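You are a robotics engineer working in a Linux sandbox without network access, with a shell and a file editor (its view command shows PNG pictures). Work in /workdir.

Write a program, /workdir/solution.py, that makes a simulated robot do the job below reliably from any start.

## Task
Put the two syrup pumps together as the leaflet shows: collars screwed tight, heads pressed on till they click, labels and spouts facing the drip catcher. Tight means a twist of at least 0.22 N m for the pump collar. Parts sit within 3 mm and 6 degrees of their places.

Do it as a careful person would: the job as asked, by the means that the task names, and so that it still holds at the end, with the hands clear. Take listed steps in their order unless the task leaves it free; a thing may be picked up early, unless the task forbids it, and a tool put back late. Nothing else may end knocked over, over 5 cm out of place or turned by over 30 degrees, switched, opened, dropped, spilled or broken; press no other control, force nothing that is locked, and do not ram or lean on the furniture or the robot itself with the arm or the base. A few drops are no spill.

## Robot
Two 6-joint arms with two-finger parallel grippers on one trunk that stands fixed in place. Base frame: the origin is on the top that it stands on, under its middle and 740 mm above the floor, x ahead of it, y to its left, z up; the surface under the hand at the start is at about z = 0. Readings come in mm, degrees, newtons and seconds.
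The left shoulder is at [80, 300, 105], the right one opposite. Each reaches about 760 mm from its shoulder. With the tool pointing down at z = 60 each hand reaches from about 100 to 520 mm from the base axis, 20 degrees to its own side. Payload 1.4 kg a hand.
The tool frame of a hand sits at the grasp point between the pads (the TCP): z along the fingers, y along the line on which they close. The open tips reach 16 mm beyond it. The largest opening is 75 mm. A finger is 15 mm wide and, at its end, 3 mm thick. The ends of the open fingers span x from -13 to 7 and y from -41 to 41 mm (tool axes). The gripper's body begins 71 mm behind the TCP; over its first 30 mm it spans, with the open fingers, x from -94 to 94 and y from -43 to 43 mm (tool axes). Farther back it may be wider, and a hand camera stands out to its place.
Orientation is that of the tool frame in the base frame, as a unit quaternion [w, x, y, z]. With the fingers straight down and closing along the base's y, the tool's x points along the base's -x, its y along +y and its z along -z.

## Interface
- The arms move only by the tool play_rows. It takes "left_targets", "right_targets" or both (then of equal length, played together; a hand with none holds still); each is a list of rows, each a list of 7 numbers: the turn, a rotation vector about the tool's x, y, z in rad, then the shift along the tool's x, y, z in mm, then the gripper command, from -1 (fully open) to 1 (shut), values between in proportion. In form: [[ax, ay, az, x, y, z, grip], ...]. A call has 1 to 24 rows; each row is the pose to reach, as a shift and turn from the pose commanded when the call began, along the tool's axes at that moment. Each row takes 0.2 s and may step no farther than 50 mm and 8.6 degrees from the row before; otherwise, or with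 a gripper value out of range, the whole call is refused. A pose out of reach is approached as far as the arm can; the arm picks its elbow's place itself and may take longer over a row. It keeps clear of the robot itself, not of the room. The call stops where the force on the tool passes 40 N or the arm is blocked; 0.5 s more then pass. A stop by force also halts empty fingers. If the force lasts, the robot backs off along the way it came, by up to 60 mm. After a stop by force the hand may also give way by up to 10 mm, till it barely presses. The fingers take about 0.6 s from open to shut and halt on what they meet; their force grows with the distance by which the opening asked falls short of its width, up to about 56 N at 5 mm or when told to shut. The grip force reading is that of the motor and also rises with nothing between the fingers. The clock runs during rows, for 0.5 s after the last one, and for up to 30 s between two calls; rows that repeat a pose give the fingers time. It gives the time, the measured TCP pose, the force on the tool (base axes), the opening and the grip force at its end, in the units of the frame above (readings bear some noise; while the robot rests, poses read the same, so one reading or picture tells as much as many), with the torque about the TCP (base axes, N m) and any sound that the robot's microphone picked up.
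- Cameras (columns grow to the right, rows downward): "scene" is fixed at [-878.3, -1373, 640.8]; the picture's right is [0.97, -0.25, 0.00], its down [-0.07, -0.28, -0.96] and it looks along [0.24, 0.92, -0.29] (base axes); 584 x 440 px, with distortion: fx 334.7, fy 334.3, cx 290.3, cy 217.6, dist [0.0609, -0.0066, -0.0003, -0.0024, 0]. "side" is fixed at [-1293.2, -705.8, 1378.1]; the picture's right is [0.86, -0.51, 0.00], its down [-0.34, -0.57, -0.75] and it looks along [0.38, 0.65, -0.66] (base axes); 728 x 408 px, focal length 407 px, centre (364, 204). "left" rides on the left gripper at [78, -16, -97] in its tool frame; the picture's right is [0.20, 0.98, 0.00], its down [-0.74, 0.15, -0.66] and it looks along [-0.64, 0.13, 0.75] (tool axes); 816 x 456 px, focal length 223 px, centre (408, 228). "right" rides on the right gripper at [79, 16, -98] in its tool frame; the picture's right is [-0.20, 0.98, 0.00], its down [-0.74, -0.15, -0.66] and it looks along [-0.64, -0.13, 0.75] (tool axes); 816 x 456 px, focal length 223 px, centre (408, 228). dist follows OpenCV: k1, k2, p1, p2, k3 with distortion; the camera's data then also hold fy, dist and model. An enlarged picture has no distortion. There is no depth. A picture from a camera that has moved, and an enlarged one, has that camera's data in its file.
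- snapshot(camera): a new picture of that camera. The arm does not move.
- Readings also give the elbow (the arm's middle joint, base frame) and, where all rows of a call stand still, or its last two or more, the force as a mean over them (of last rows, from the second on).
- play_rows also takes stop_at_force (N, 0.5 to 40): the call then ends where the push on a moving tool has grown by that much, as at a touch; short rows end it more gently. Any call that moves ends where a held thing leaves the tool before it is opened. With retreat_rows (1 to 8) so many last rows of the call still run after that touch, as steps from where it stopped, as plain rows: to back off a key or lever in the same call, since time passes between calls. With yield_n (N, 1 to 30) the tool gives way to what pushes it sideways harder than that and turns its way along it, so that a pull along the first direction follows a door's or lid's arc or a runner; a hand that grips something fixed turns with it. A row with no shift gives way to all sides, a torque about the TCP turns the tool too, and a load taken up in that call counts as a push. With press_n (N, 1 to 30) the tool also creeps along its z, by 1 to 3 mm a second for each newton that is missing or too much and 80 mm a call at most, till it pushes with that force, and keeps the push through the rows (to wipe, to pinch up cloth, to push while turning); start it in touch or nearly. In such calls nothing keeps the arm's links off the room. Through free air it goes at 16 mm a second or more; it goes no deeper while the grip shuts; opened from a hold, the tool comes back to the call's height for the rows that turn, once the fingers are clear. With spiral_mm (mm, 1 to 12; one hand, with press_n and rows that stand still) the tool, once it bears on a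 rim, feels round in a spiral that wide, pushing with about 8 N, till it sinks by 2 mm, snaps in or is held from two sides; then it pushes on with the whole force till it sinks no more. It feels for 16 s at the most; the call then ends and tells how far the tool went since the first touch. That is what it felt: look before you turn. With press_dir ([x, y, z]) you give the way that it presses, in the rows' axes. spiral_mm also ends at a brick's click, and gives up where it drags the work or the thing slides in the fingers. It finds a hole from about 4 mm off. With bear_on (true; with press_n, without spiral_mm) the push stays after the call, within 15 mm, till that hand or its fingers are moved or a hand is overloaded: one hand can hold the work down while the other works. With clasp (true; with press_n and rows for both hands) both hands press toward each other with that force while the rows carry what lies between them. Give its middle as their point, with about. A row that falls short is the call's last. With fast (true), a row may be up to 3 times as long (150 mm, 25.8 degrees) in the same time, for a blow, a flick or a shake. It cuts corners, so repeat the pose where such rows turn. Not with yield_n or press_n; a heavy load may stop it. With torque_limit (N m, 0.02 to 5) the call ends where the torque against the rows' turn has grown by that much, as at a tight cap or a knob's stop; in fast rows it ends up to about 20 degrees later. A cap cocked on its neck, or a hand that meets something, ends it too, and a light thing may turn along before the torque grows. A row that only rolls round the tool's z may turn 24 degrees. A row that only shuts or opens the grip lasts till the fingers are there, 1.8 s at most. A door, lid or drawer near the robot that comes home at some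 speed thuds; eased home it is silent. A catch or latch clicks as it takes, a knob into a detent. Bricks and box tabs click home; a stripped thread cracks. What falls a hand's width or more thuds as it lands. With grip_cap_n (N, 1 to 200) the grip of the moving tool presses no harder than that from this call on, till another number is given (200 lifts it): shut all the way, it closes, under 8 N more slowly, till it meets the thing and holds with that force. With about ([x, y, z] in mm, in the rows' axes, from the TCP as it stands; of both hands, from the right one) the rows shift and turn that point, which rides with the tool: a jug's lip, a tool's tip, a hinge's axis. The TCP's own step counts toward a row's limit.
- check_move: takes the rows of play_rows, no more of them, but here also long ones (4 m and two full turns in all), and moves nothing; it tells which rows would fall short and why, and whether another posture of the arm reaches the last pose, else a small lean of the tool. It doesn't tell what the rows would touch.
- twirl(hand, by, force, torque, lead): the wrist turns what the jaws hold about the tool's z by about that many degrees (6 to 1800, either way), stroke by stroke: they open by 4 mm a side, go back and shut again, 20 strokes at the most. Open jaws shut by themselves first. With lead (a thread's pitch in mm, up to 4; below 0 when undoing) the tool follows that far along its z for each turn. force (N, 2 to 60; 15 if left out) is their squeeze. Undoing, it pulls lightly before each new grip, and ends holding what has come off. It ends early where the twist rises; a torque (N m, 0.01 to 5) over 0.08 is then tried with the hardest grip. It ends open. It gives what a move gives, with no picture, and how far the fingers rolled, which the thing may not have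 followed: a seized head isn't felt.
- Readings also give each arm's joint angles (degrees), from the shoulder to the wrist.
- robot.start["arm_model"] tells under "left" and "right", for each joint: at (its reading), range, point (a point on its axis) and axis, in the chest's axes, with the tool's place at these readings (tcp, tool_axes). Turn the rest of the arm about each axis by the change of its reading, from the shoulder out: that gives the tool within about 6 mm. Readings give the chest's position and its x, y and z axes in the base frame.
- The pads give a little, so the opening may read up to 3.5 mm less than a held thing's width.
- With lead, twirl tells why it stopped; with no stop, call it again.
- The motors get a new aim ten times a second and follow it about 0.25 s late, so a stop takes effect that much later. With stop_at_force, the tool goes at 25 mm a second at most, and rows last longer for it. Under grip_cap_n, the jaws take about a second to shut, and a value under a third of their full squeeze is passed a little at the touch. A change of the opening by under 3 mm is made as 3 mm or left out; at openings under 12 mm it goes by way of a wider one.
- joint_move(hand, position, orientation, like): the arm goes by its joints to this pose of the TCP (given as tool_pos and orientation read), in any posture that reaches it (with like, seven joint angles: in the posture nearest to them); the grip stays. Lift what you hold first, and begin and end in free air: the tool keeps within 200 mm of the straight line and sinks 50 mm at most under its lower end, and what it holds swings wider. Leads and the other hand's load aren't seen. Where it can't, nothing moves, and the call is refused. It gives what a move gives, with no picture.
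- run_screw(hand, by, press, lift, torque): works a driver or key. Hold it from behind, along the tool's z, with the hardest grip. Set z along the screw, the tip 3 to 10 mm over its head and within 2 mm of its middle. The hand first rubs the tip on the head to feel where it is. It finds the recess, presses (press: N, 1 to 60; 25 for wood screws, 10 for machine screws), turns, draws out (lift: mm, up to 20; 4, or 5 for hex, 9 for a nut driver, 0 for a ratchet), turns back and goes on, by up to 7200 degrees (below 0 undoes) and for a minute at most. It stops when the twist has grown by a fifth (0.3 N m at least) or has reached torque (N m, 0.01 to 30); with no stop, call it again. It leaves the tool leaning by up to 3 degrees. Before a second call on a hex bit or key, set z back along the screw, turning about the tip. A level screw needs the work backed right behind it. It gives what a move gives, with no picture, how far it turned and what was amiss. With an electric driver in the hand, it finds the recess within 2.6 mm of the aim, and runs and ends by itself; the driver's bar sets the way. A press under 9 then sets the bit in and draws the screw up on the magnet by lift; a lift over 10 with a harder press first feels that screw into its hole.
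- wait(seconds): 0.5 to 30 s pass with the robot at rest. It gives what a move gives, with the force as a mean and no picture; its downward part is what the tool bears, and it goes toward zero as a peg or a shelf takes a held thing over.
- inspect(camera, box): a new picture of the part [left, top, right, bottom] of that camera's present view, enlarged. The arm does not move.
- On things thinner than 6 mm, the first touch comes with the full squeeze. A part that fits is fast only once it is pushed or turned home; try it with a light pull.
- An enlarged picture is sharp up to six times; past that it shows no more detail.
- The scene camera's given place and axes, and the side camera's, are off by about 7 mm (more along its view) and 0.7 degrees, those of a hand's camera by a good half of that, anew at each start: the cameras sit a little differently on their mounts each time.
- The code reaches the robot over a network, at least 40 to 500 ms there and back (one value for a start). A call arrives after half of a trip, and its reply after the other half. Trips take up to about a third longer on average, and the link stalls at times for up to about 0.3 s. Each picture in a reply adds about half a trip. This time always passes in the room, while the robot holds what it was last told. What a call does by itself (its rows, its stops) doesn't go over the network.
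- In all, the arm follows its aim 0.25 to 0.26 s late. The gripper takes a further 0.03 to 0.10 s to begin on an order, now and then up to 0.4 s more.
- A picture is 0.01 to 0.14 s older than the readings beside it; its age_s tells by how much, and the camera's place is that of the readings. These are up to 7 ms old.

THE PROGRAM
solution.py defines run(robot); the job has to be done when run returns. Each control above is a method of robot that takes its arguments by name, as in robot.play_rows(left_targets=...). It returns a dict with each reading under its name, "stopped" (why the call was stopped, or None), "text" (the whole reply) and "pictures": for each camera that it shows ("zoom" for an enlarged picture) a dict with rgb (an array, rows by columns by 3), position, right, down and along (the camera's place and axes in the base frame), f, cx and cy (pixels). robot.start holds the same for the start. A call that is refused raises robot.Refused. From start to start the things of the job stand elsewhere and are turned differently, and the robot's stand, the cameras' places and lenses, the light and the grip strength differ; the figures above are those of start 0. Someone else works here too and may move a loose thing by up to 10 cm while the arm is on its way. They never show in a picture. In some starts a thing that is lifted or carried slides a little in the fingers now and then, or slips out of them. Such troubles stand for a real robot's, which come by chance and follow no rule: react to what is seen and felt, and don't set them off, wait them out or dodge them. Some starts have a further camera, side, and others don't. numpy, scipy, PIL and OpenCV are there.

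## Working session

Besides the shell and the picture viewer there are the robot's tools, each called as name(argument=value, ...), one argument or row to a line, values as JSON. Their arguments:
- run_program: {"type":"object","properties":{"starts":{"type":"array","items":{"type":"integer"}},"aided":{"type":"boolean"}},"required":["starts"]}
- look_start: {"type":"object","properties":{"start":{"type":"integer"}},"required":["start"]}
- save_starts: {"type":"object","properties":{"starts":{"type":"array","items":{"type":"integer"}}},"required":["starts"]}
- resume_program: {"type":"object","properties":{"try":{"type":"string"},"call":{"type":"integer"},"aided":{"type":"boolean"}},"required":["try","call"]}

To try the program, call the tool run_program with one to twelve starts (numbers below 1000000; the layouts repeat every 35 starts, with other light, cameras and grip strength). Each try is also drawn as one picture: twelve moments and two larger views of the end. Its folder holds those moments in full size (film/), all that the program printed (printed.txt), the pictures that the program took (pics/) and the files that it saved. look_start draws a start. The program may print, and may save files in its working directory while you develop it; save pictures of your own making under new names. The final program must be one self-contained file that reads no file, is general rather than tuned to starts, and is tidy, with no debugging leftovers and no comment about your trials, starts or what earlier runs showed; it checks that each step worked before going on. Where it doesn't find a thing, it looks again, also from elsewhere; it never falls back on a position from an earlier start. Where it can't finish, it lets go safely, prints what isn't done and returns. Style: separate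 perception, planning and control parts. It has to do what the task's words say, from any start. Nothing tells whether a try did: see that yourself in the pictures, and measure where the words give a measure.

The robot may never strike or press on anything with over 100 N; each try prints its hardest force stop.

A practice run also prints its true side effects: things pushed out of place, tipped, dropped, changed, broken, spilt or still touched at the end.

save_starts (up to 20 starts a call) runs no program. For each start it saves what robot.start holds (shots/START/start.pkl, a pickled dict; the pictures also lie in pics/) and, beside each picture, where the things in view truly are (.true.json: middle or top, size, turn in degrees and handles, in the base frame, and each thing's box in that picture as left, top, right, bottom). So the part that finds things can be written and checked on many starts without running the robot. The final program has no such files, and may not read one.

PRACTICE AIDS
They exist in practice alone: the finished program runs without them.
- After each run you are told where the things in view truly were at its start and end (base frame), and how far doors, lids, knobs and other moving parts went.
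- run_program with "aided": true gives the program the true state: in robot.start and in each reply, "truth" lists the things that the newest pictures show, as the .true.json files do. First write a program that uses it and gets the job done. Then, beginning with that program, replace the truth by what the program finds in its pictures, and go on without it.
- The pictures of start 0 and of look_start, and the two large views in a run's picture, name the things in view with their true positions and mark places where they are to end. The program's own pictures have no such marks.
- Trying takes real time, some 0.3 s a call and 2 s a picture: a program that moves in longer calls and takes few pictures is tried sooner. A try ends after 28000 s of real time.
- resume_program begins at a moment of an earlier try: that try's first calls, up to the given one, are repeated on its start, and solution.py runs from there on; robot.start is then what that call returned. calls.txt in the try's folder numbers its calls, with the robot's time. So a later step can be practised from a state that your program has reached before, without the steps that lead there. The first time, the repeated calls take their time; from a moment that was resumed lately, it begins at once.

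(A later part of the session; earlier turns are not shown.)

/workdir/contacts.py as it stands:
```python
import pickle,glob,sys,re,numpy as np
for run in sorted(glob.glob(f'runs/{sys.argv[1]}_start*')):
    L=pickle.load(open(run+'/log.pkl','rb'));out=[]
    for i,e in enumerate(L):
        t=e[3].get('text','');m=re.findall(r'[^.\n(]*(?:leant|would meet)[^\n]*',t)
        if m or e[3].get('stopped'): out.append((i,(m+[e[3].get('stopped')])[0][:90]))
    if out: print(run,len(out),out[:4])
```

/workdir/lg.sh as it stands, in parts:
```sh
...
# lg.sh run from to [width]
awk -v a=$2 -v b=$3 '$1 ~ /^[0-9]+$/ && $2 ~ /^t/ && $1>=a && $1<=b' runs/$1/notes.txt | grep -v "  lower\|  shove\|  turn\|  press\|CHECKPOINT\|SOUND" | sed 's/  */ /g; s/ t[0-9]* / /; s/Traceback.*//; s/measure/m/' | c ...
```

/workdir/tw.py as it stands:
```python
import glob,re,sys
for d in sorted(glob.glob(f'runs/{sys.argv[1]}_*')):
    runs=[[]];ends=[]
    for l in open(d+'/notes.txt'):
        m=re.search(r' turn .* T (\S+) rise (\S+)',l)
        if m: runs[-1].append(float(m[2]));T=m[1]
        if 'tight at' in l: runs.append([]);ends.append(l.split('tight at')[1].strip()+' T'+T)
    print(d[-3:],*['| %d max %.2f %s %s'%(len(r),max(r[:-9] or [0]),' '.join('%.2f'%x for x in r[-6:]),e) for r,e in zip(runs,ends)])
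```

```bash
cd /workdir; grep "label\|SETBACK\|missing\|move \|SOUND.*thud\|searched\|push" runs/042_start23/notes.txt | cut -c1-110 | sed 's/Traceback.*//'; export OMP_NUM_THREADS=1; python3 tw.py 042; python3 contacts.py 042 | tail -20
```

```text
40 t82 label brown jar [2.1 0.5 1.  2.9] [1.8 0.  0.  0. ]
40 t82 label honey jar [0. 3. 3. 1.] [0.  0.  1.7 0. ]
40 t82 survey missing []
40 t82 move catcher left tilt 20 final True
69 t152   lower left 12.1 asked 10.3 push 0.0 side [0.7 0.9] strain [-0.1  0.2  1.6]
70 t153   lower left 8.9 asked 7.3 push 0.0 side [-0.5  0.6] strain [-0.2  0.2  1.3]
71 t154   lower left 8.0 asked 4.3 push 0.0 side [ 0.  -0.8] strain [-0.   0.2  0.7]
72 t156   lower left 8.1 asked 2.5 push 0.0 side [-0.2 -0.7] strain [0.1 0.1 0.3]
73 t157   lower left 7.0 asked 5.6 push 1.5 side [-2.5  1.1] strain [ 0.1  0.1 -0.3]
74 t158   lower left 5.5 asked 2.6 push 0.0 side [ 1.2 -1.3] strain [-0.1  0.3  1.1]
75 t160   lower left 3.8 asked -0.0 push 0.0 side [ 1.1 -0.8] strain [-0.1  0.2  1.1]
76 t161   lower left 3.7 asked -1.7 push 0.0 side [ 1.2 -0.9] strain [ 0.2 -0.   0.7]
77 t162   lower left 3.3 asked 1.2 push 1.5 side [ 1.  -1.2] strain [-0.3  0.5 -0.1]
86 t178   lower left 24.0 asked 21.4 push 0.0 side [-0.3 -1. ] strain [ 0.6 -0.3 -1. ]
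87 t179   lower left 20.8 asked 16.5 push 0.0 side [ 1.3 -1.6] strain [ 0.4 -0.4 -1.1]
88 t181   lower left 15.7 asked 13.3 push 0.0 side [-0.9 -0.9] strain [ 0.3 -0.2 -0.9]
89 t182   lower left 11.8 asked 8.3 push 0.0 side [-0.7 -0.9] strain [ 0.4 -0.4 -1.1]
90 t183   lower left 6.5 asked 4.3 push 0.0 side [ 0.2 -0.1] strain [ 0.5 -0.3 -0.3]
91 t184   lower left -1.6 asked -0.7 push 0.0 side [-0.6  0.3] strain [0.  0.  0.3]
109 t206 move brown jar left tilt 40 final True
142 t252   lower left 50.9 asked 49.0 push 0.0 side [-0.3 -0.5] strain [-0.1  0.   0.9]
143 t253   lower left 48.3 asked 46.0 push 0.0 side [-0.1  0.5] strain [ 0.  -0.   0.6]
144 t254   lower left 45.2 asked 43.0 push 0.0 side [0.6 0.5] strain [-0.1 -0.   0.7]
145 t256   lower left 41.8 asked 40.0 push 0.0 side [-0.  1.] strain [-0.1  0.1  0.7]
146 t257   lower left 38.5 asked 37.0 push 0.0 side [0.3 0.5] strain [-0.2  0.1  0.9]
147 t258   lower left 36.3 asked 34.0 push 0.0 side [0.4 0.6] strain [-0.  -0.   0.7]
148 t260   lower left 33.1 asked 31.0 push 0.0 side [0.7 0.3] strain [-0.1 -0.   0.9]
149 t261   lower left 29.8 asked 28.0 push 0.0 side [0.9 0.1] strain [-0.2  0.   1. ]
150 t262   lower left 26.8 asked 25.0 push 0.0 side [ 0.8 -0.2] strain [-0.2 -0.   1.2]
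151 t263   lower left 23.4 asked 22.0 push 0.0 side [ 0.8 -0.3] strain [-0.2  0.   1.2]
152 t265   lower left 19.5 asked 19.0 push 0.0 side [ 1.1 -0.5] strain [-0.5  0.1  1.5]
153 t266   lower left 15.7 asked 16.0 push 0.0 side [ 1.3 -0.8] strain [-0.6  0.1  1.7]
154 t267   lower left 13.2 asked 13.0 push 0.0 side [ 1.  -0.8] strain [-0.5  0.1  1.5]
155 t268   lower left 10.1 asked 10.0 push 0.0 side [ 0.7 -1.1] strain [-0.4  0.1  1.7]
156 t270   lower left 8.5 asked 7.0 push 0.0 side [ 1.1 -0.3] strain [-0.2 -0.1  1.1]
157 t271   lower left 5.0 asked 4.0 push 0.0 side [ 1.2 -0.7] strain [-0.4 -0.   1.2]
158 t272   lower left 4.2 asked 1.0 push 0.0 side [ 1.  -0.4] strain [ 0.  -0.3  0.9]
159 t274   lower left 3.6 asked 1.7 push 1.5 side [ 0.3 -0.7] strain [-0.3  0.1 -0.4]
160 t275   lower left 2.9 asked 1.1 push 3.0 side [ 0.  -0.6] strain [-0.2  0.3 -2.2]
166 t284 label brown jar [1.  0.9 0.  0. ] [0.5 0.1 0.  0. ]
168 t286 label brown jar [2.  1.9 0.  0. ] [1.5 0.1 0.  0. ]
170 t290 label honey jar [0. 1. 0. 0.] [0. 0. 0. 0.]
172 t293 label honey jar [0. 1. 1. 0.] [0. 0. 0. 0.]
176 t305 label honey jar [0. 1. 1. 1.] [0. 0. 0. 0.]
176 t305 move honey jar left tilt 70 final True
223 t385   lower left 49.9 asked 46.5 push 0.0 side [ 0.7 -0. ] strain [ 1.1 -0.8  0.5]
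224 t386   lower left 42.1 asked 47.4 push 1.5 side [-1.9  1.9] strain [ 1.  -0.5 -0.4]
225 t388   lower left 45.2 asked 44.4 push 0.0 side [0.4 0.5] strain [ 0.6 -0.5  0.6]
226 t389   lower left 43.8 asked 41.4 push 0.0 side [0.1 0.5] strain [ 1.1 -0.7  0.3]
227 t391   lower left 41.6 asked 38.4 push 0.0 side [0.2 0.5] strain [ 1.1 -0.5  0.4]
228 t392   lower left 40.3 asked 36.1 push 0.0 side [0.3 0.6] strain [ 1.7 -0.9  0.3]
229 t393   lower left 38.2 asked 34.8 push 0.0 side [0.4 1.3] strain [ 1.8 -1.1  0.2]
230 t394   lower left 36.0 asked 32.7 push 0.0 side [0.8 1.1] strain [ 1.5 -1.   0.2]
231 t396   lower left 34.6 asked 30.5 push 0.0 side [0.8 0.4] strain [ 1.3 -0.9  0.3]
232 t397   lower left 34.0 asked 29.1 push 0.0 side [0.3 0. ] strain [ 1.9 -1.1  0.2]
233 t398   lower left 29.1 asked 31.5 push 1.5 side [-1.2  0.1] strain [ 0.3  0.1 -0.5]
234 t400   lower left 29.6 asked 28.5 push 0.0 side [-1.  -0.5] strain [ 0.8 -0.2  1. ]
235 t401   lower left 28.8 asked 25.5 push 0.0 side [-0.8  0.1] strain [ 2.5 -1.2  0.3]
236 t403   lower left 24.5 asked 26.3 push 1.5 side [-1.3  0.2] strain [ 1.  -0.2 -0.6]
237 t404   lower left 24.3 asked 23.3 push 0.0 side [-0.5  0.3] strain [ 1.6 -0.8  0.4]
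238 t405   lower left 23.2 asked 20.3 push 0.0 side [-0.6 -0.1] strain [ 2.3 -1.3  0.3]
239 t407   lower left 21.1 asked 17.7 push 0.0 side [-0.3 -0.1] strain [ 2.2 -1.3  0.1]
240 t408   lower left 19.3 asked 15.6 push 0.0 side [-0.4 -0. ] strain [ 2.7 -1.6 -0.1]
241 t409   lower left 18.3 asked 13.8 push 0.0 side [-0.5  0. ] strain [ 3.2 -1.9 -0.2]
242 t410   lower left 15.7 asked 12.8 push 0.0 side [-0.6 -0.6] strain [ 2.2 -1.2  0.3]
243 t412   lower left 14.0 asked 10.2 push 0.0 side [-0.8 -0.3] strain [ 2.5 -1.4  0.1]
244 t413   lower left 11.2 asked 8.5 push 0.0 side [-0.5 -1.1] strain [ 1.3 -0.6  0.5]
245 t414   lower left 9.1 asked 5.7 push 0.0 side [-0.5 -0.4] strain [ 2.3 -1.1  0.2]
246 t415   lower left 5.6 asked 3.6 push 0.0 side [ 0.  -0.4] strain [ 1.5 -0.7  0.4]
247 t417   lower left 3.6 asked 0.6 push 0.0 side [-0.3 -0.6] strain [ 1.5 -0.7  0.4]
248 t418   lower left 3.5 asked -1.9 push 0.0 side [-0.  -0.4] strain [ 2.8 -1.5 -0. ]
249 t419   lower left 2.7 asked 1.0 push 1.5 side [-0.3 -0.7] strain [ 0.8 -0.1 -1.1]
250 t421   lower left 1.5 asked 0.2 push 3.0 side [-0.9 -1.2] strain [ 0.6  0.3 -2.3]
251 t422   lower left 2.4 asked -1.0 push 1.5 side [-0. -1.] strain [ 0.9 -0.  -1. ]
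252 t424   lower left 1.5 asked -0.1 push 3.0 side [-0.1 -0.6] strain [ 1.2 -0.1 -2.7]
253 t425   lower left 2.2 asked -1.0 push 1.5 side [ 0.4 -0.9] strain [ 0.4  0.1 -0.8]
254 t427   lower left 1.5 asked -0.3 push 3.0 side [-0.7 -1.2] strain [ 1.  -0.1 -2.6]
260 t437 label honey jar [1. 1. 0. 0.] [0. 0. 0. 0.]
263 t448 label honey jar [1.  1.  0.  0.5] [0. 0. 0. 0.]
265 t451 label honey jar [1.  1.  1.  0.5] [0. 0. 1. 0.]
265 t451 SETBACK the label of the honey jar doesn't face the catcher
    self.check_label(pump)
  File "solution.py", line 3058, in check_label
    raise Setback(f"the label of the {jar.kind} doesn't face the catcher")
<run_path>.Setback: the label of the honey jar doesn't face the catcher
265 t451 move honey jar right tilt 40 final False
288 t486   lower left 13.9 asked 13.7 push 0.0 side [-0.4  0.1] strain [0.1 0.7 0.6]
289 t488   lower left 10.8 asked 10.7 push 0.0 side [-0.8  0.5] strain [0.1 0.3 0.6]
290 t489   lower left 9.4 asked 7.7 push 0.0 side [-0.1  0.6] strain [0.1 0.7 0.1]
291 t490   lower left 9.8 asked 4.7 push 0.0 side [0.7 2.5] strain [ 0.2  1.2 -1.1]
292 t491   lower left 9.6 asked 7.3 push 1.5 side [0.6 2.3] strain [ 0.1  0.1 -1.2]
296 t496 move honey jar left tilt 20 final True
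323 t536   lower left 45.9 asked 47.2 push 0.0 side [-0.4 -0.2] strain [ 0.1 -0.2  1.7]
324 t537   lower left 42.8 asked 44.2 push 0.0 side [-0.8 -0.8] strain [-0.1 -0.2  1.4]
325 t538   lower left 39.2 asked 41.2 push 0.0 side [-0.8 -0.8] strain [-0.1 -0.2  1.6]
326 t539   lower left 36.9 asked 38.2 push 0.0 side [-1.1 -0.9] strain [-0.  -0.2  1.4]
327 t541   lower left 34.0 asked 35.2 push 0.0 side [-0.3 -1.3] strain [-0.1 -0.2  1.4]
328 t542   lower left 30.8 asked 32.2 push 0.0 side [-0.6 -1.3] strain [-0.1 -0.1  1.4]
329 t543   lower left 27.8 asked 29.2 push 0.0 side [-0.5 -1. ] strain [-0.2 -0.1  1.1]
330 t544   lower left 25.1 asked 26.2 push 0.0 side [-0.8 -0.8] strain [-0.1 -0.1  1. ]
331 t546   lower left 21.3 asked 23.2 push 0.0 side [-0.6 -1. ] strain [-0.3 -0.   1.3]
332 t547   lower left 18.2 asked 20.2 push 0.0 side [-0.7 -0.9] strain [-0.3 -0.   1.2]
333 t548   lower left 15.4 asked 17.2 push 0.0 side [-0.6 -0.3] strain [-0.3 -0.1  1. ]
334 t550   lower left 12.7 asked 14.2 push 0.0 side [-0.5 -0.4] strain [-0.3 -0.2  1.1]
335 t551   lower left 9.8 asked 11.2 push 0.0 side [-0.4 -0.4] strain [-0.3 -0.2  1.1]
336 t552   lower left 6.3 asked 8.2 push 0.0 side [-0.4 -0.4] strain [-0.4 -0.1  1.2]
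337 t553   lower left 3.4 asked 5.2 push 0.0 side [-0.4 -0.4] strain [-0.4 -0.1  1.2]
338 t555   lower left 3.3 asked 2.2 push 0.0 side [-0.6 -0.3] strain [ 0.  -0.4  0.3]
339 t556   lower left 3.0 asked -0.8 push 0.0 side [-1.  -0.1] strain [ 0.4 -0.5 -0.7]
340 t557   lower left 2.7 asked 0.5 push 1.5 side [-1.4 -0.3] strain [ 0.1 -0.2 -1.9]
341 t558   lower left 2.5 asked 0.2 push 3.0 side [-1.8 -0.1] strain [ 0.2 -0.2 -3.6]
347 t568 label honey jar [1. 1. 0. 0.] [1. 0. 0. 0.]
347 t568 move barrel right tilt 85 final True
377 t618   lower left 107.2 asked 103.2 push 0.0 side [-0.3  0.3] strain [1.3 0.5 0.1]
378 t619   lower left 95.3 asked 104.7 push 1.5 side [-1.2  0.1] strain [ 0.3  0.1 -0.1]
379 t621   lower left 100.0 asked 101.7 push 0.0 side [0.  1.1] strain [0.6 0.2 0.5]
380 t622   lower left 99.7 asked 98.7 push 0.0 side [-0.2  1.3] strain [0.4 0.1 0.4]
381 t623   lower left 96.3 asked 95.7 push 0.0 side [-0.4  1. ] strain [0.6 0.2 0.6]
382 t625   lower left 95.2 asked 92.7 push 0.0 side [0.3 0.5] strain [0.3 0.  0.5]
383 t626   lower left 92.3 asked 89.7 push 0.0 side [-0.1  0.5] strain [ 0.4 -0.1  0.5]
384 t627   lower left 89.2 asked 86.8 push 0.0 side [-0.1 -0.1] strain [0.7 0.1 0.4]
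385 t628   lower left 87.5 asked 83.8 push 0.0 side [-0.5 -0.2] strain [ 0.7 -0.   0.3]
386 t630   lower left 85.3 asked 82.0 push 0.0 side [-0.6 -0.5] strain [ 0.8 -0.   0.3]
387 t631   lower left 83.4 asked 79.8 push 0.0 side [-0.1 -0.3] strain [ 0.2 -0.2  0.4]
388 t632   lower left 80.4 asked 77.9 push 0.0 side [-0.1 -1.2] strain [1.1 0.2 0.2]
389 t634   lower left 78.7 asked 74.9 push 0.0 side [ 0.6 -0.3] strain [ 0.2 -0.1  0.5]
390 t635   lower left 77.3 asked 73.2 push 0.0 side [ 0.4 -0.7] strain [0.6 0.1 0.5]
391 t636   lower left 76.3 asked 71.8 push 0.0 side [0.8 0.2] strain [-0.4 -0.2  0.8]
392 t637   lower left 74.3 asked 70.8 push 0.0 side [ 0.3 -0.3] strain [0.5 0.1 0.3]
393 t639   lower left 71.8 asked 68.8 push 0.0 side [0.3 0.1] strain [-0.4 -0.2  0.5]
394 t640   lower left 70.2 asked 66.3 push 0.0 side [0.5 0.2] strain [ 0.1 -0.1  0.6]
395 t641   lower left 68.9 asked 64.7 push 0.0 side [0.3 0. ] strain [0.4 0.  0.6]
396 t642   lower left 67.3 asked 63.4 push 0.0 side [0.4 0.3] strain [-0.3 -0.2  0.6]
397 t644   lower left 65.1 asked 61.8 push 0.0 side [0.3 0.1] strain [-0.6 -0.2  0.6]
398 t645   lower left 61.8 asked 59.6 push 0.0 side [-0.1 -0.7] strain [0.7 0.1 0.4]
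399 t646   lower left 59.5 asked 56.6 push 0.0 side [-0.3 -1.1] strain [0.9 0.2 0.2]
400 t647   lower left 56.6 asked 54.0 push 0.0 side [ 0.4 -0.4] strain [-0.  -0.   0.5]
401 t649   lower left 53.6 asked 51.1 push 0.0 side [ 0.2 -0.7] strain [0.5 0.1 0.3]
402 t650   lower left 50.8 asked 48.1 push 0.0 side [ 0.5 -0.7] strain [ 0.  -0.   0.3]
403 t651   lower left 48.4 asked 45.3 push 0.0 side [ 0.1 -1. ] strain [1.  0.3 0.3]
404 t652   lower left 45.7 asked 42.9 push 0.0 side [ 0.2 -0.7] strain [0.4 0.2 0.4]
405 t654   lower left 43.0 asked 40.2 push 0.0 side [ 0.3 -0.3] strain [-0.   0.   0.5]
406 t655   lower left 40.2 asked 37.5 push 0.0 side [-0.1 -0.2] strain [-0.4 -0.2  0.5]
407 t656   lower left 37.8 asked 34.7 push 0.0 side [-0.1 -0.5] strain [0.6 0.1 0.4]
408 t658   lower left 34.5 asked 32.3 push 0.0 side [ 0.1 -0.5] strain [0.3 0.1 0.5]
409 t659   lower left 33.8 asked 29.3 push 0.0 side [-0.  -0.6] strain [0.5 0.1 0.3]
410 t660   lower left 24.5 asked 31.3 push 1.5 side [-1.6 -1. ] strain [-0.7 -0.5 -0.1]
411 t662   lower left 28.6 asked 28.3 push 0.0 side [-0.2 -0.3] strain [ 0.3 -0.1  0.6]
412 t663   lower left 27.6 asked 25.3 push 0.0 side [0.2 0.1] strain [ 0.1 -0.1  0.6]
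413 t664   lower left 26.0 asked 22.3 push 0.0 side [-0.3 -0.2] strain [-0.  -0.2  0.6]
414 t666   lower left 23.4 asked 20.5 push 0.0 side [ 0.2 -0.5] strain [-0.7 -0.5  0.7]
415 t667   lower left 21.0 asked 17.9 push 0.0 side [ 0.4 -1. ] strain [ 0.4 -0.1  0.4]
416 t668   lower left 18.8 asked 15.5 push 0.0 side [ 0.5 -1.1] strain [-0.2 -0.2  0.5]
417 t669   lower left 17.2 asked 13.3 push 0.0 side [ 0.3 -0.8] strain [-0.2 -0.1  0.4]
418 t671   lower left 14.4 asked 11.7 push 0.0 side [ 0.7 -0.4] strain [-0.2  0.   0.4]
419 t672   lower left 10.7 asked 8.9 push 0.0 side [ 0.7 -0.2] strain [-0.9 -0.2  0.6]
420 t673   lower left 8.4 asked 5.9 push 0.0 side [0.4 0.5] strain [-1.5 -0.5  0.8]
421 t674   lower left 5.8 asked 2.9 push 0.0 side [ 0.6 -0.2] strain [0.  0.  0.3]
422 t676   lower left 3.6 asked 0.3 push 0.0 side [0.2 0.2] strain [-0.6 -0.3  0.6]
423 t677   lower left 0.7 asked -1.9 push 0.0 side [ 0.  -0.4] strain [-0.6 -0.3  0.6]
424 t678   lower left -0.0 asked -3.4 push 0.0 side [ 0.  -0.7] strain [ 0.4 -0.   0.3]
428 t682 move barrel left tilt 70 final True
453 t722   lower left 102.7 asked 103.0 push 0.0 side [-0.1 -0.2] strain [-0.4  0.1  0.7]
454 t724   lower left 100.2 asked 100.0 push 0.0 side [-0.2 -0.4] strain [-0.3  0.   0.7]
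455 t725   lower left 96.7 asked 97.0 push 0.0 side [-0.8  0.1] strain [ 0.1 -0.   0.6]
456 t726   lower left 94.7 asked 94.0 push 0.0 side [-0.5  0.8] strain [ 0.2 -0.1  0.6]
457 t728   lower left 92.0 asked 91.0 push 0.0 side [0.2 0.5] strain [ 0.2 -0.1  0.3]
458 t729   lower left 88.7 asked 88.0 push 0.0 side [0.2 0.8] strain [ 0.3 -0.2  0.5]
459 t730   lower left 85.5 asked 85.0 push 0.0 side [0.  0.3] strain [-0.   0.   0.7]
460 t731   lower left 82.2 asked 82.0 push 0.0 side [0.3 0.4] strain [-0.4  0.   0.7]
461 t733   lower left 79.4 asked 79.0 push 0.0 side [0.2 0.4] strain [-0.4  0.1  0.7]
462 t734   lower left 76.8 asked 76.0 push 0.0 side [0.  0.7] strain [ 0.1 -0.1  0.6]
463 t735   lower left 73.5 asked 73.0 push 0.0 side [-0.   0.7] strain [-0.1 -0.1  0.6]
464 t737   lower left 70.1 asked 70.0 push 0.0 side [-0.1  0.9] strain [ 0.  -0.1  0.5]
465 t738   lower left 67.5 asked 67.0 push 0.0 side [0.1 0.6] strain [-0.1 -0.   0.6]
466 t739   lower left 65.3 asked 64.0 push 0.0 side [-0.   0.7] strain [ 0.1 -0.1  0.6]
467 t740   lower left 61.9 asked 61.0 push 0.0 side [-0.1  1.1] strain [ 0.4 -0.3  0.5]
468 t742   lower left 59.2 asked 58.0 push 0.0 side [-0.1  1.2] strain [ 0.4 -0.3  0.5]
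469 t743   lower left 56.6 asked 55.0 push 0.0 side [-0.1  0.7] strain [ 0.2 -0.1  0.4]
470 t744   lower left 53.4 asked 52.0 push 0.0 side [-0.1  1.2] strain [ 0.3 -0.2  0.3]
471 t746   lower left 52.7 asked 49.0 push 0.0 side [-0.1  0.5] strain [ 1.  -0.5  0. ]
472 t747   lower left 42.8 asked 50.2 push 1.5 side [-3.2  2.3] strain [ 0.1  0.1 -0.1]
473 t748   lower left 48.4 asked 47.2 push 0.0 side [0.2 0.4] strain [ 0.5 -0.4  0.1]
474 t750   lower left 45.1 asked 44.2 push 0.0 side [0.1 1. ] strain [ 0.8 -0.6 -0.1]
475 t751   lower left 43.0 asked 41.2 push 0.0 side [0.1 0.8] strain [ 0.1 -0.3  0. ]
476 t752   lower left 39.8 asked 38.2 push 0.0 side [-0.6  1. ] strain [ 0.5 -0.4  0.1]
477 t753   lower left 37.8 asked 35.2 push 0.0 side [-0.6  1. ] strain [ 0.8 -0.4 -0.1]
478 t755   lower left 35.8 asked 32.3 push 0.0 side [-0.8  1.4] strain [ 1.6 -0.7 -0.3]
479 t756   lower left 34.3 asked 30.3 push 0.0 side [-0.6  0.9] strain [ 1.2 -0.5 -0.3]
480 t757   lower left 34.0 asked 28.8 push 0.0 side [-0.3  1.1] strain [ 1.6 -0.7 -0.5]
481 t759   lower left 25.3 asked 31.5 push 1.5 side [-2.  2.] strain [ 0.1  0.  -0.4]
482 t760   lower left 28.5 asked 28.5 push 0.0 side [-0.  -0.2] strain [-0.4  0.2  0.4]
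483 t761   lower left 26.2 asked 25.5 push 0.0 side [-0.4 -0.1] strain [-0.   0.2  0.4]
484 t763   lower left 25.1 asked 22.5 push 0.0 side [-0.3 -0.3] strain [-0.   0.3  0.3]
485 t764   lower left 20.7 asked 19.6 push 0.0 side [-0.1  0. ] strain [-0.4  0.4  0.5]
486 t765   lower left 19.8 asked 16.6 push 0.0 side [0.3 0.7] strain [ 1.1 -0.3  0.1]
487 t767   lower left 11.5 asked 17.3 push 1.5 side [-1.3  1.8] strain [-0.9  0.6 -0.2]
488 t768   lower left 13.6 asked 14.3 push 0.0 side [-0.   0.9] strain [-0.5  0.3  0.6]
489 t770   lower left 13.8 asked 11.3 push 0.0 side [-0.2  0.1] strain [ 0.9 -0.5  0. ]
490 t771   lower left 6.5 asked 11.3 push 1.5 side [-2.1  0.8] strain [-0.3  0.2 -0.3]
491 t772   lower left 8.7 asked 8.3 push 0.0 side [-0.6 -0.4] strain [-0.2  0.1  0.6]
492 t774   lower left 8.9 asked 5.3 push 0.0 side [-0.2 -0.5] strain [ 0.8 -0.2  0.3]
493 t775   lower left -1.0 asked 6.4 push 1.5 side [-2.9  2.3] strain [ 0.3  0.1 -0.3]
497 t779 move spring left tilt 30 final True
527 t818   lower left 16.1 asked 16.2 push 0.0 side [0.1 0.7] strain [-0.1  0.2  0.8]
528 t819   lower left 12.9 asked 13.2 push 0.0 side [0.3 0.7] strain [-0.2  0.3  0.8]
529 t820   lower left 9.9 asked 10.2 push 0.0 side [0.3 0.7] strain [-0.2  0.2  0.8]
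530 t822   lower left 7.3 asked 7.2 push 0.0 side [0.1 0.9] strain [-0.   0.1  0.8]
531 t823   lower left 4.2 asked 4.2 push 0.0 side [0.8 0.2] strain [-0.1  0.2  1.1]
532 t824   lower left 1.4 asked 1.2 push 0.0 side [0.5 0.5] strain [-0.1  0.1  1. ]
533 t826   lower left 1.3 asked -0.3 push 0.0 side [0.4 0.4] strain [0.  0.  0.5]
534 t827   lower left 0.5 asked -1.2 push 1.5 side [-0.   0.3] strain [ 0.1  0.1 -1.1]
535 t828   lower left -0.2 asked -2.0 push 3.0 side [-0.5  0.5] strain [ 0.2 -0.  -2.7]
541 t837 move spring left tilt 30 final True
571 t880   lower left 16.5 asked 16.5 push 0.0 side [0.4 0.4] strain [-0.1  0.2  0.8]
572 t881   lower left 15.1 asked 13.5 push 0.0 side [-0.3  1. ] strain [ 0.1 -0.2  0.2]
573 t882   lower left 15.1 asked 10.5 push 0.0 side [0.1 0.6] strain [ 0.4 -0.7 -0.6]
574 t884   lower left 11.7 asked 12.6 push 1.5 side [-2.2  1.8] strain [ 0.2 -0.3 -1.2]
575 t885   lower left 10.0 asked 9.6 push 0.0 side [0.6 0.3] strain [-0.  -0.1  0.6]
576 t886   lower left 7.3 asked 6.6 push 0.0 side [ 0.5 -0.2] strain [ 0.1 -0.1  0.5]
577 t887   lower left 4.0 asked 3.6 push 0.0 side [-0.  -0.1] strain [ 0.1 -0.1  0.6]
578 t889   lower left 1.4 asked 0.6 push 0.0 side [ 0.2 -0.3] strain [ 0.1 -0.2  0.5]
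579 t890   lower left 0.5 asked -0.9 push 0.0 side [ 0.5 -0.6] strain [ 0.2 -0.2  0.6]
580 t891   lower left 0.4 asked -2.4 push 0.0 side [ 0.1 -0.5] strain [ 0.2 -0.3 -0.1]
586 t899 move plunger left tilt 40 final True
589 t907 SETBACK the plunger isn't where it was^^^^^^^^^^^^
603 t935 searched around [ 303.6 -234.3]: missing []
603 t935 move plunger right tilt 40 final True
632 t973   lower left 43.5 asked 42.4 push 0.0 side [ 0.1 -1.2] strain [-0.1 -0.2  0.5]
633 t974   lower left 41.2 asked 39.4 push 0.0 side [ 0.7 -1.5] strain [-0.1  0.1  0.3]
634 t976   lower left 37.3 asked 36.4 push 0.0 side [0.2 0.3] strain [-0.3  0.2  0.7]
635 t977   lower left 35.3 asked 33.4 push 0.0 side [0.7 1. ] strain [-0.4  0.1  0.5]
636 t978   lower left 31.9 asked 30.4 push 0.0 side [0.9 1.3] strain [-0.5 -0.   0.7]
637 t979   lower left 28.9 asked 27.4 push 0.0 side [0.7 1. ] strain [-0.4 -0.   0.5]
638 t981   lower left 26.1 asked 24.4 push 0.0 side [0.9 1.3] strain [-0.5  0.   0.6]
639 t982   lower left 22.9 asked 21.4 push 0.0 side [1.1 1.2] strain [-0.4  0.1  0.7]
640 t983   lower left 20.7 asked 18.4 push 0.0 side [1.3 1.2] strain [-0.5  0.1  0.5]
641 t984   lower left 17.0 asked 15.4 push 0.0 side [1.1 1. ] strain [-0.5 -0.   0.5]
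642 t986   lower left 14.3 asked 12.4 push 0.0 side [1.3 1.1] strain [-0.5  0.   0.5]
643 t987   lower left 11.9 asked 9.4 push 0.0 side [1.  1.6] strain [-0.4 -0.   0.6]
644 t988   lower left 8.4 asked 6.4 push 0.0 side [1.3 1.5] strain [-0.4  0.   0.7]
645 t990   lower left 5.9 asked 3.4 push 0.0 side [1.3 1.6] strain [-0.4  0.1  0.7]
646 t991   lower left 2.2 asked 0.4 push 0.0 side [1.6 2. ] strain [-0.6 -0.1  0.8]
647 t992   lower left 1.9 asked -1.7 push 0.0 side [1.9 1.2] strain [-0.4  0.  -0.1]
648 t993   lower left 1.9 asked -0.6 push 1.5 side [1.4 1.4] strain [-0.6 -0.1 -1.2]
649 t995   lower left 1.7 asked -0.6 push 3.0 side [1.5 1.3] strain [-0.5 -0.  -2.7]
653 t999 move plunger left tilt 30 final True
685 t1044   lower left 39.9 asked 41.5 push 0.0 side [ 0.6 -0.1] strain [0.  0.1 0.9]
686 t1045   lower left 37.1 asked 38.5 push 0.0 side [-0.2  0.7] strain [ 0.2 -0.1  1.1]
687 t1046   lower left 34.5 asked 35.5 push 0.0 side [ 0.5 -0.5] strain [0.1 0.1 0.9]
688 t1048   lower left 31.2 asked 32.5 push 0.0 side [ 0.5 -0.7] strain [0.  0.2 1. ]
689 t1049   lower left 27.5 asked 29.5 push 0.0 side [ 0.5 -0.7] strain [-0.1  0.3  1.1]
690 t1050   lower left 25.7 asked 26.5 push 0.0 side [ 0.5 -0.7] strain [0.1 0.1 1. ]
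691 t1051   lower left 22.6 asked 23.5 push 0.0 side [ 0.4 -0.7] strain [0.1 0.1 1. ]
692 t1052   lower left 18.7 asked 20.5 push 0.0 side [ 0.5 -0.8] strain [-0.1  0.3  1.1]
693 t1054   lower left 16.6 asked 17.5 push 0.0 side [ 0.3 -0.6] strain [0.1 0.1 0.9]
694 t1055   lower left 13.1 asked 14.5 push 0.0 side [ 0.6 -0.7] strain [-0.1  0.3  0.9]
695 t1056   lower left 10.2 asked 11.5 push 0.0 side [ 0.5 -0.5] strain [-0.1  0.2  0.7]
696 t1058   lower left 7.3 asked 8.5 push 0.0 side [ 0.6 -1. ] strain [-0.   0.2  1.1]
697 t1059   lower left 4.1 asked 5.5 push 0.0 side [ 0.4 -0.8] strain [-0.2  0.2  0.8]
698 t1060   lower left 2.7 asked 2.5 push 0.0 side [ 0.6 -1.4] strain [0.  0.1 0.6]
699 t1061   lower left 2.4 asked -0.2 push 0.0 side [ 0.2 -1.2] strain [ 0.4 -0.2 -0.3]
700 t1063   lower left 1.8 asked -0.1 push 1.5 side [-0.5 -1.1] strain [ 0.3 -0.1 -2. ]
701 t1064   lower left 1.3 asked -0.7 push 3.0 side [-0.8 -1. ] strain [ 0.3 -0.1 -3.5]
705 t1069 move collar right tilt 50 final True
744 t1121   lower left 69.1 asked 67.2 push 0.0 side [-0.5  0.6] strain [ 0.2  0.2 -0. ]
745 t1122   lower left 65.2 asked 64.2 push 0.0 side [0.1 0.8] strain [ 0.2 -0.1  0.6]
746 t1123   lower left 60.5 asked 61.2 push 0.0 side [-0.1  1. ] strain [ 0.2 -0.4  1.1]
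747 t1124   lower left 58.3 asked 58.2 push 0.0 side [-0.2  0.9] strain [ 0.3 -0.4  1.3]
748 t1126   lower left 54.8 asked 55.2 push 0.0 side [-0.2  0.7] strain [ 0.3 -0.5  1.5]
749 t1127   lower left 52.0 asked 52.2 push 0.0 side [-0.1  0.6] strain [ 0.2 -0.3  1.3]
750 t1128   lower left 49.0 asked 49.2 push 0.0 side [-0.4  0.8] strain [ 0.3 -0.3  1.1]
751 t1130   lower left 46.6 asked 46.2 push 0.0 side [-0.6  0.7] strain [ 0.4 -0.3  1.1]
752 t1131   lower left 43.4 asked 43.2 push 0.0 side [-0.8  0.9] strain [ 0.3 -0.2  0.8]
753 t1132   lower left 40.4 asked 40.2 push 0.0 side [-0.6  0.9] strain [ 0.3 -0.5  1.1]
754 t1133   lower left 37.5 asked 37.2 push 0.0 side [-0.7  0.9] strain [ 0.3 -0.4  1. ]
755 t1134   lower left 33.6 asked 34.2 push 0.0 side [-1.1  0.7] strain [ 0.3 -0.3  1. ]
756 t1136   lower left 30.9 asked 31.2 push 0.0 side [-1.   0.5] strain [ 0.3 -0.3  1.2]
757 t1137   lower left 28.1 asked 28.2 push 0.0 side [-0.7  0.2] strain [ 0.3 -0.2  1. ]
758 t1138   lower left 24.9 asked 25.2 push 0.0 side [-0.8  0.1] strain [ 0.3 -0.2  0.9]
759 t1140   lower left 22.0 asked 22.2 push 0.0 side [-0.3  0.5] strain [ 0.2 -0.4  0.8]
760 t1141   lower left 19.6 asked 19.2 push 0.0 side [-0.2  0. ] strain [ 0.3 -0.2  0.9]
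761 t1142   lower left 16.4 asked 16.2 push 0.0 side [-0.2  0.4] strain [ 0.3 -0.2  0.8]
762 t1143   lower left 13.5 asked 13.2 push 0.0 side [-0.2  0.1] strain [ 0.2 -0.3  0.8]
763 t1145   lower left 9.9 asked 10.2 push 0.0 side [-0.1  0. ] strain [ 0.1 -0.2  0.6]
764 t1146   lower left 7.7 asked 7.2 push 0.0 side [-0.1  0.3] strain [ 0.  -0.2  0.3]
765 t1147   lower left 5.9 asked 4.2 push 0.0 side [0.2 0.7] strain [-0.  -0.  -0.1]
766 t1148   lower left 3.7 asked 1.2 push 0.0 side [1.3 0.8] strain [-0.1 -0.1  0.1]
767 t1150   lower left 3.2 asked -1.8 push 0.0 side [1.7 0.8] strain [ 0.2  0.2 -0. ]
768 t1151   lower left 3.2 asked 0.7 push 1.5 side [1.1 0.7] strain [-0.2  0.1 -1.7]
769 t1152   lower left 3.0 asked 0.7 push 3.0 side [1.3 0.3] strain [-0.2  0.  -2.9]
933 t1374 move collar left tilt 30 final True
965 t1418   lower left 66.7 asked 67.0 push 0.0 side [0.6 0.1] strain [-0.1  0.2  1. ]
966 t1420   lower left 64.6 asked 64.0 push 0.0 side [0.4 0.4] strain [0.  0.1 0.9]
967 t1421   lower left 61.9 asked 61.0 push 0.0 side [0.  0.9] strain [0.1 0.1 0.4]
968 t1422   lower left 57.3 asked 58.0 push 0.0 side [0.  0.9] strain [-0.1  0.1  1.2]
969 t1424   lower left 55.0 asked 55.0 push 0.0 side [-0.1  0.9] strain [-0.1  0.1  0.9]
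970 t1425   lower left 51.5 asked 52.0 push 0.0 side [-0.2  1.2] strain [-0.1  0.   0.9]
971 t1426   lower left 49.4 asked 49.0 push 0.0 side [-0.3  0.8] strain [0.  0.  0.8]
972 t1427   lower left 46.2 asked 46.0 push 0.0 side [-0.5  0.9] strain [0.1 0.  0.7]
973 t1429   lower left 43.1 asked 43.0 push 0.0 side [-0.1  0.5] strain [-0.   0.1  0.9]
974 t1430   lower left 40.3 asked 40.0 push 0.0 side [-0.2  0.6] strain [0.  0.1 0.8]
975 t1431   lower left 36.3 asked 37.0 push 0.0 side [0.1 0.8] strain [-0.2  0.1  1. ]
976 t1433   lower left 33.9 asked 34.0 push 0.0 side [-0.3  0.7] strain [-0.   0.1  0.9]
977 t1434   lower left 31.0 asked 31.0 push 0.0 side [-0.3  0.6] strain [-0.   0.1  0.9]
978 t1435   lower left 28.1 asked 28.0 push 0.0 side [-0.3  0.6] strain [0.  0.1 0.8]
979 t1436   lower left 24.8 asked 25.0 push 0.0 side [-0.7  1. ] strain [0.  0.1 0.7]
980 t1438   lower left 21.3 asked 22.0 push 0.0 side [-0.4  0.6] strain [-0.1  0.2  0.9]
981 t1439   lower left 19.3 asked 19.0 push 0.0 side [-0.4  0.7] strain [0.1 0.  0.7]
982 t1440   lower left 15.8 asked 16.0 push 0.0 side [-0.3  1.1] strain [-0.   0.   0.8]
983 t1442   lower left 12.9 asked 13.0 push 0.0 side [-0.4  0.5] strain [0.  0.1 1. ]
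984 t1443   lower left 11.0 asked 10.0 push 0.0 side [-0.3  0.4] strain [0.1 0.  0.6]
985 t1444   lower left 7.4 asked 7.0 push 0.0 side [0.5 0.1] strain [-0.1  0.2  0.8]
986 t1445   lower left 5.3 asked 4.0 push 0.0 side [ 0.7 -0.1] strain [-0.   0.2  0.6]
987 t1447   lower left 4.2 asked 1.0 push 0.0 side [ 0.5 -0. ] strain [ 0.3 -0.1  0.2]
988 t1448   lower left 4.0 asked -1.3 push 0.0 side [0.2 0.5] strain [ 0.7 -0.4 -0.6]
989 t1449   lower left 3.5 asked 1.5 push 1.5 side [-0.2 -0.4] strain [ 0.2  0.2 -1.4]
990 t1451   lower left 3.1 asked 1.0 push 3.0 side [-0.6 -0.6] strain [ 0.3  0.1 -2.9]
1163 t1686 move head right tilt 40 final True
1193 t1729   lower left 11.8 asked 10.4 push 0.0 side [0.2 0.3] strain [-0.1 -0.1  0.9]
1194 t1730   lower left 7.4 asked 7.4 push 0.0 side [-0.6 -0.1] strain [-0.4 -0.1  1. ]
1195 t1731   lower left 5.0 asked 4.4 push 0.0 side [-0.   0.3] strain [-0.2 -0.1  0.9]
1196 t1732   lower left 4.6 asked 1.4 push 0.0 side [0.6 0.6] strain [-0.1 -0.1  0.3]
1197 t1734   lower left 4.0 asked 2.1 push 1.5 side [-0.   0.1] strain [-0.1 -0.1 -1.2]
1198 t1735   lower left 3.2 asked 1.5 push 3.0 side [-0.5  0.2] strain [-0.1 -0.1 -2.6]
1213 t1759 move head left tilt 50 final True
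1218 t1773 SETBACK the head isn't where it was~~~^^^^^^^^^^^^
1229 t1805 searched around [ 160.4 -205.6]: missing []
1229 t1805 move head right tilt 10 final False
1246 t1833   lower left 14.0 asked 15.1 push 0.0 side [-0.3 -0.8] strain [-0.3 -0.  -1. ]
1247 t1834   lower left 12.8 asked 12.1 push 0.0 side [-0.1  0.3] strain [-0.7 -0.2 -2.2]
1248 t1835   lower left 9.4 asked 9.1 push 0.0 side [-0.4  0.3] strain [-0.6 -0.1 -1.7]
1249 t1836   lower left 7.0 asked 6.1 push 0.0 side [-0.6  0.3] strain [-0.5 -0.1 -1.9]
1250 t1838   lower left 6.8 asked 3.1 push 0.0 side [-0.4  0.5] strain [-0.9 -0.3 -3.7]
1251 t1839   lower left 6.6 asked 4.3 push 1.5 side [0.1 1. ] strain [-0.8 -0.3 -4.3]
1255 t1843 move head left tilt 50 final True
1287 t1888   lower left 13.4 asked 11.3 push 0.0 side [-0.5  0. ] strain [-0.  -0.3  0.6]
1288 t1889   lower left 9.4 asked 8.3 push 0.0 side [-0.2  0.2] strain [-0.1 -0.4  0.5]
1289 t1890   lower left 6.6 asked 5.3 push 0.0 side [-0.9 -1.2] strain [-0.1 -0.2  0.5]
1290 t1892   lower left 4.9 asked 2.3 push 0.0 side [-0.2 -1.3] strain [ 0.2 -0.2 -0.1]
1291 t1893   lower left 4.8 asked -0.6 push 0.0 side [ 0.7 -2.3] strain [ 0.4 -0.1 -0.3]
1292 t1894   lower left 3.5 asked 2.3 push 1.5 side [-1.2  0.4] strain [ 0.2 -0.  -1.2]
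1293 t1896   lower left 4.0 asked -0.7 push 0.0 side [ 1.7 -1.5] strain [-0.  -0.1 -0.3]
1294 t1897   lower left 3.0 asked 1.5 push 1.5 side [ 0.2 -0. ] strain [-0.1  0.  -1.5]
1295 t1898   lower left 3.8 asked -1.5 push 0.0 side [ 0.7 -0.3] strain [ 0.3 -0.3 -0.2]
1296 t1899   lower left 3.1 asked 1.3 push 1.5 side [ 0.5 -0.5] strain [-0.1  0.  -1.5]
1297 t1901   lower left 2.4 asked 0.6 push 3.0 side [-0.2  0.2] strain [ 0.  -0.1 -2.7]
182 | 120 max 0.07 0.04 0.13 0.23 0.34 0.43 0.55 123.1 jar -0.5 T0.62 | 111 max 0.05 0.00 0.06 0.20 0.28 0.41 0.55 123.4 jar -1.4 T0.63
183 | 109 max 0.05 0.02 0.06 0.25 0.32 0.42 0.48 123.3 jar -1.6 T0.57 | 108 max 0.05 0.38 0.30 0.35 0.38 0.45 0.54 123.2 jar -1.3 T0.63
184 | 110 max 0.09 -0.02 -0.05 0.12 0.32 0.45 0.55 123.0 jar -1.2 T0.61 | 112 max 0.06 -0.01 0.02 0.03 0.17 0.36 0.50 123.1 jar -1.2 T0.58
t20 | 103 max 0.08 0.00 0.04 0.16 0.34 0.41 0.55 123.0 jar -0.9 T0.63 | 110 max 0.05 -0.01 0.05 0.17 0.33 0.41 0.49 123.1 jar -2.3 T0.55
t21 | 121 max 0.07 0.00 0.03 0.19 0.31 0.40 0.54 123.4 jar -0.4 T0.61 | 114 max 0.07 0.01 -0.01 0.15 0.32 0.37 0.50 123.4 jar -2.0 T0.56
t22 | 106 max 0.08 0.06 0.08 0.24 0.33 0.44 0.50 123.3 jar -1.4 T0.57 | 105 max 0.05 0.04 0.24 0.30 0.40 0.44 0.61 123.0 jar -1.2 T0.68
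t23 | 112 max 0.05 0.00 0.04 0.16 0.32 0.39 0.53 123.1 jar -1.9 T0.61 | 113 max 0.08 0.41 0.24 0.14 0.27 0.38 0.48 122.9 jar -0.8 T0.54
t24 | 109 max 0.06 -0.02 0.01 0.13 0.25 0.42 0.51 122.9 jar -0.9 T0.58 | 96 max 0.07 -0.02 0.00 0.04 0.18 0.40 0.48 123.4 jar -1.7 T0.55
runs/042_start21 1 [(178, 'stopped in row 5 (right hand): the held thing left the tool; the commanded pose is now the')]
```

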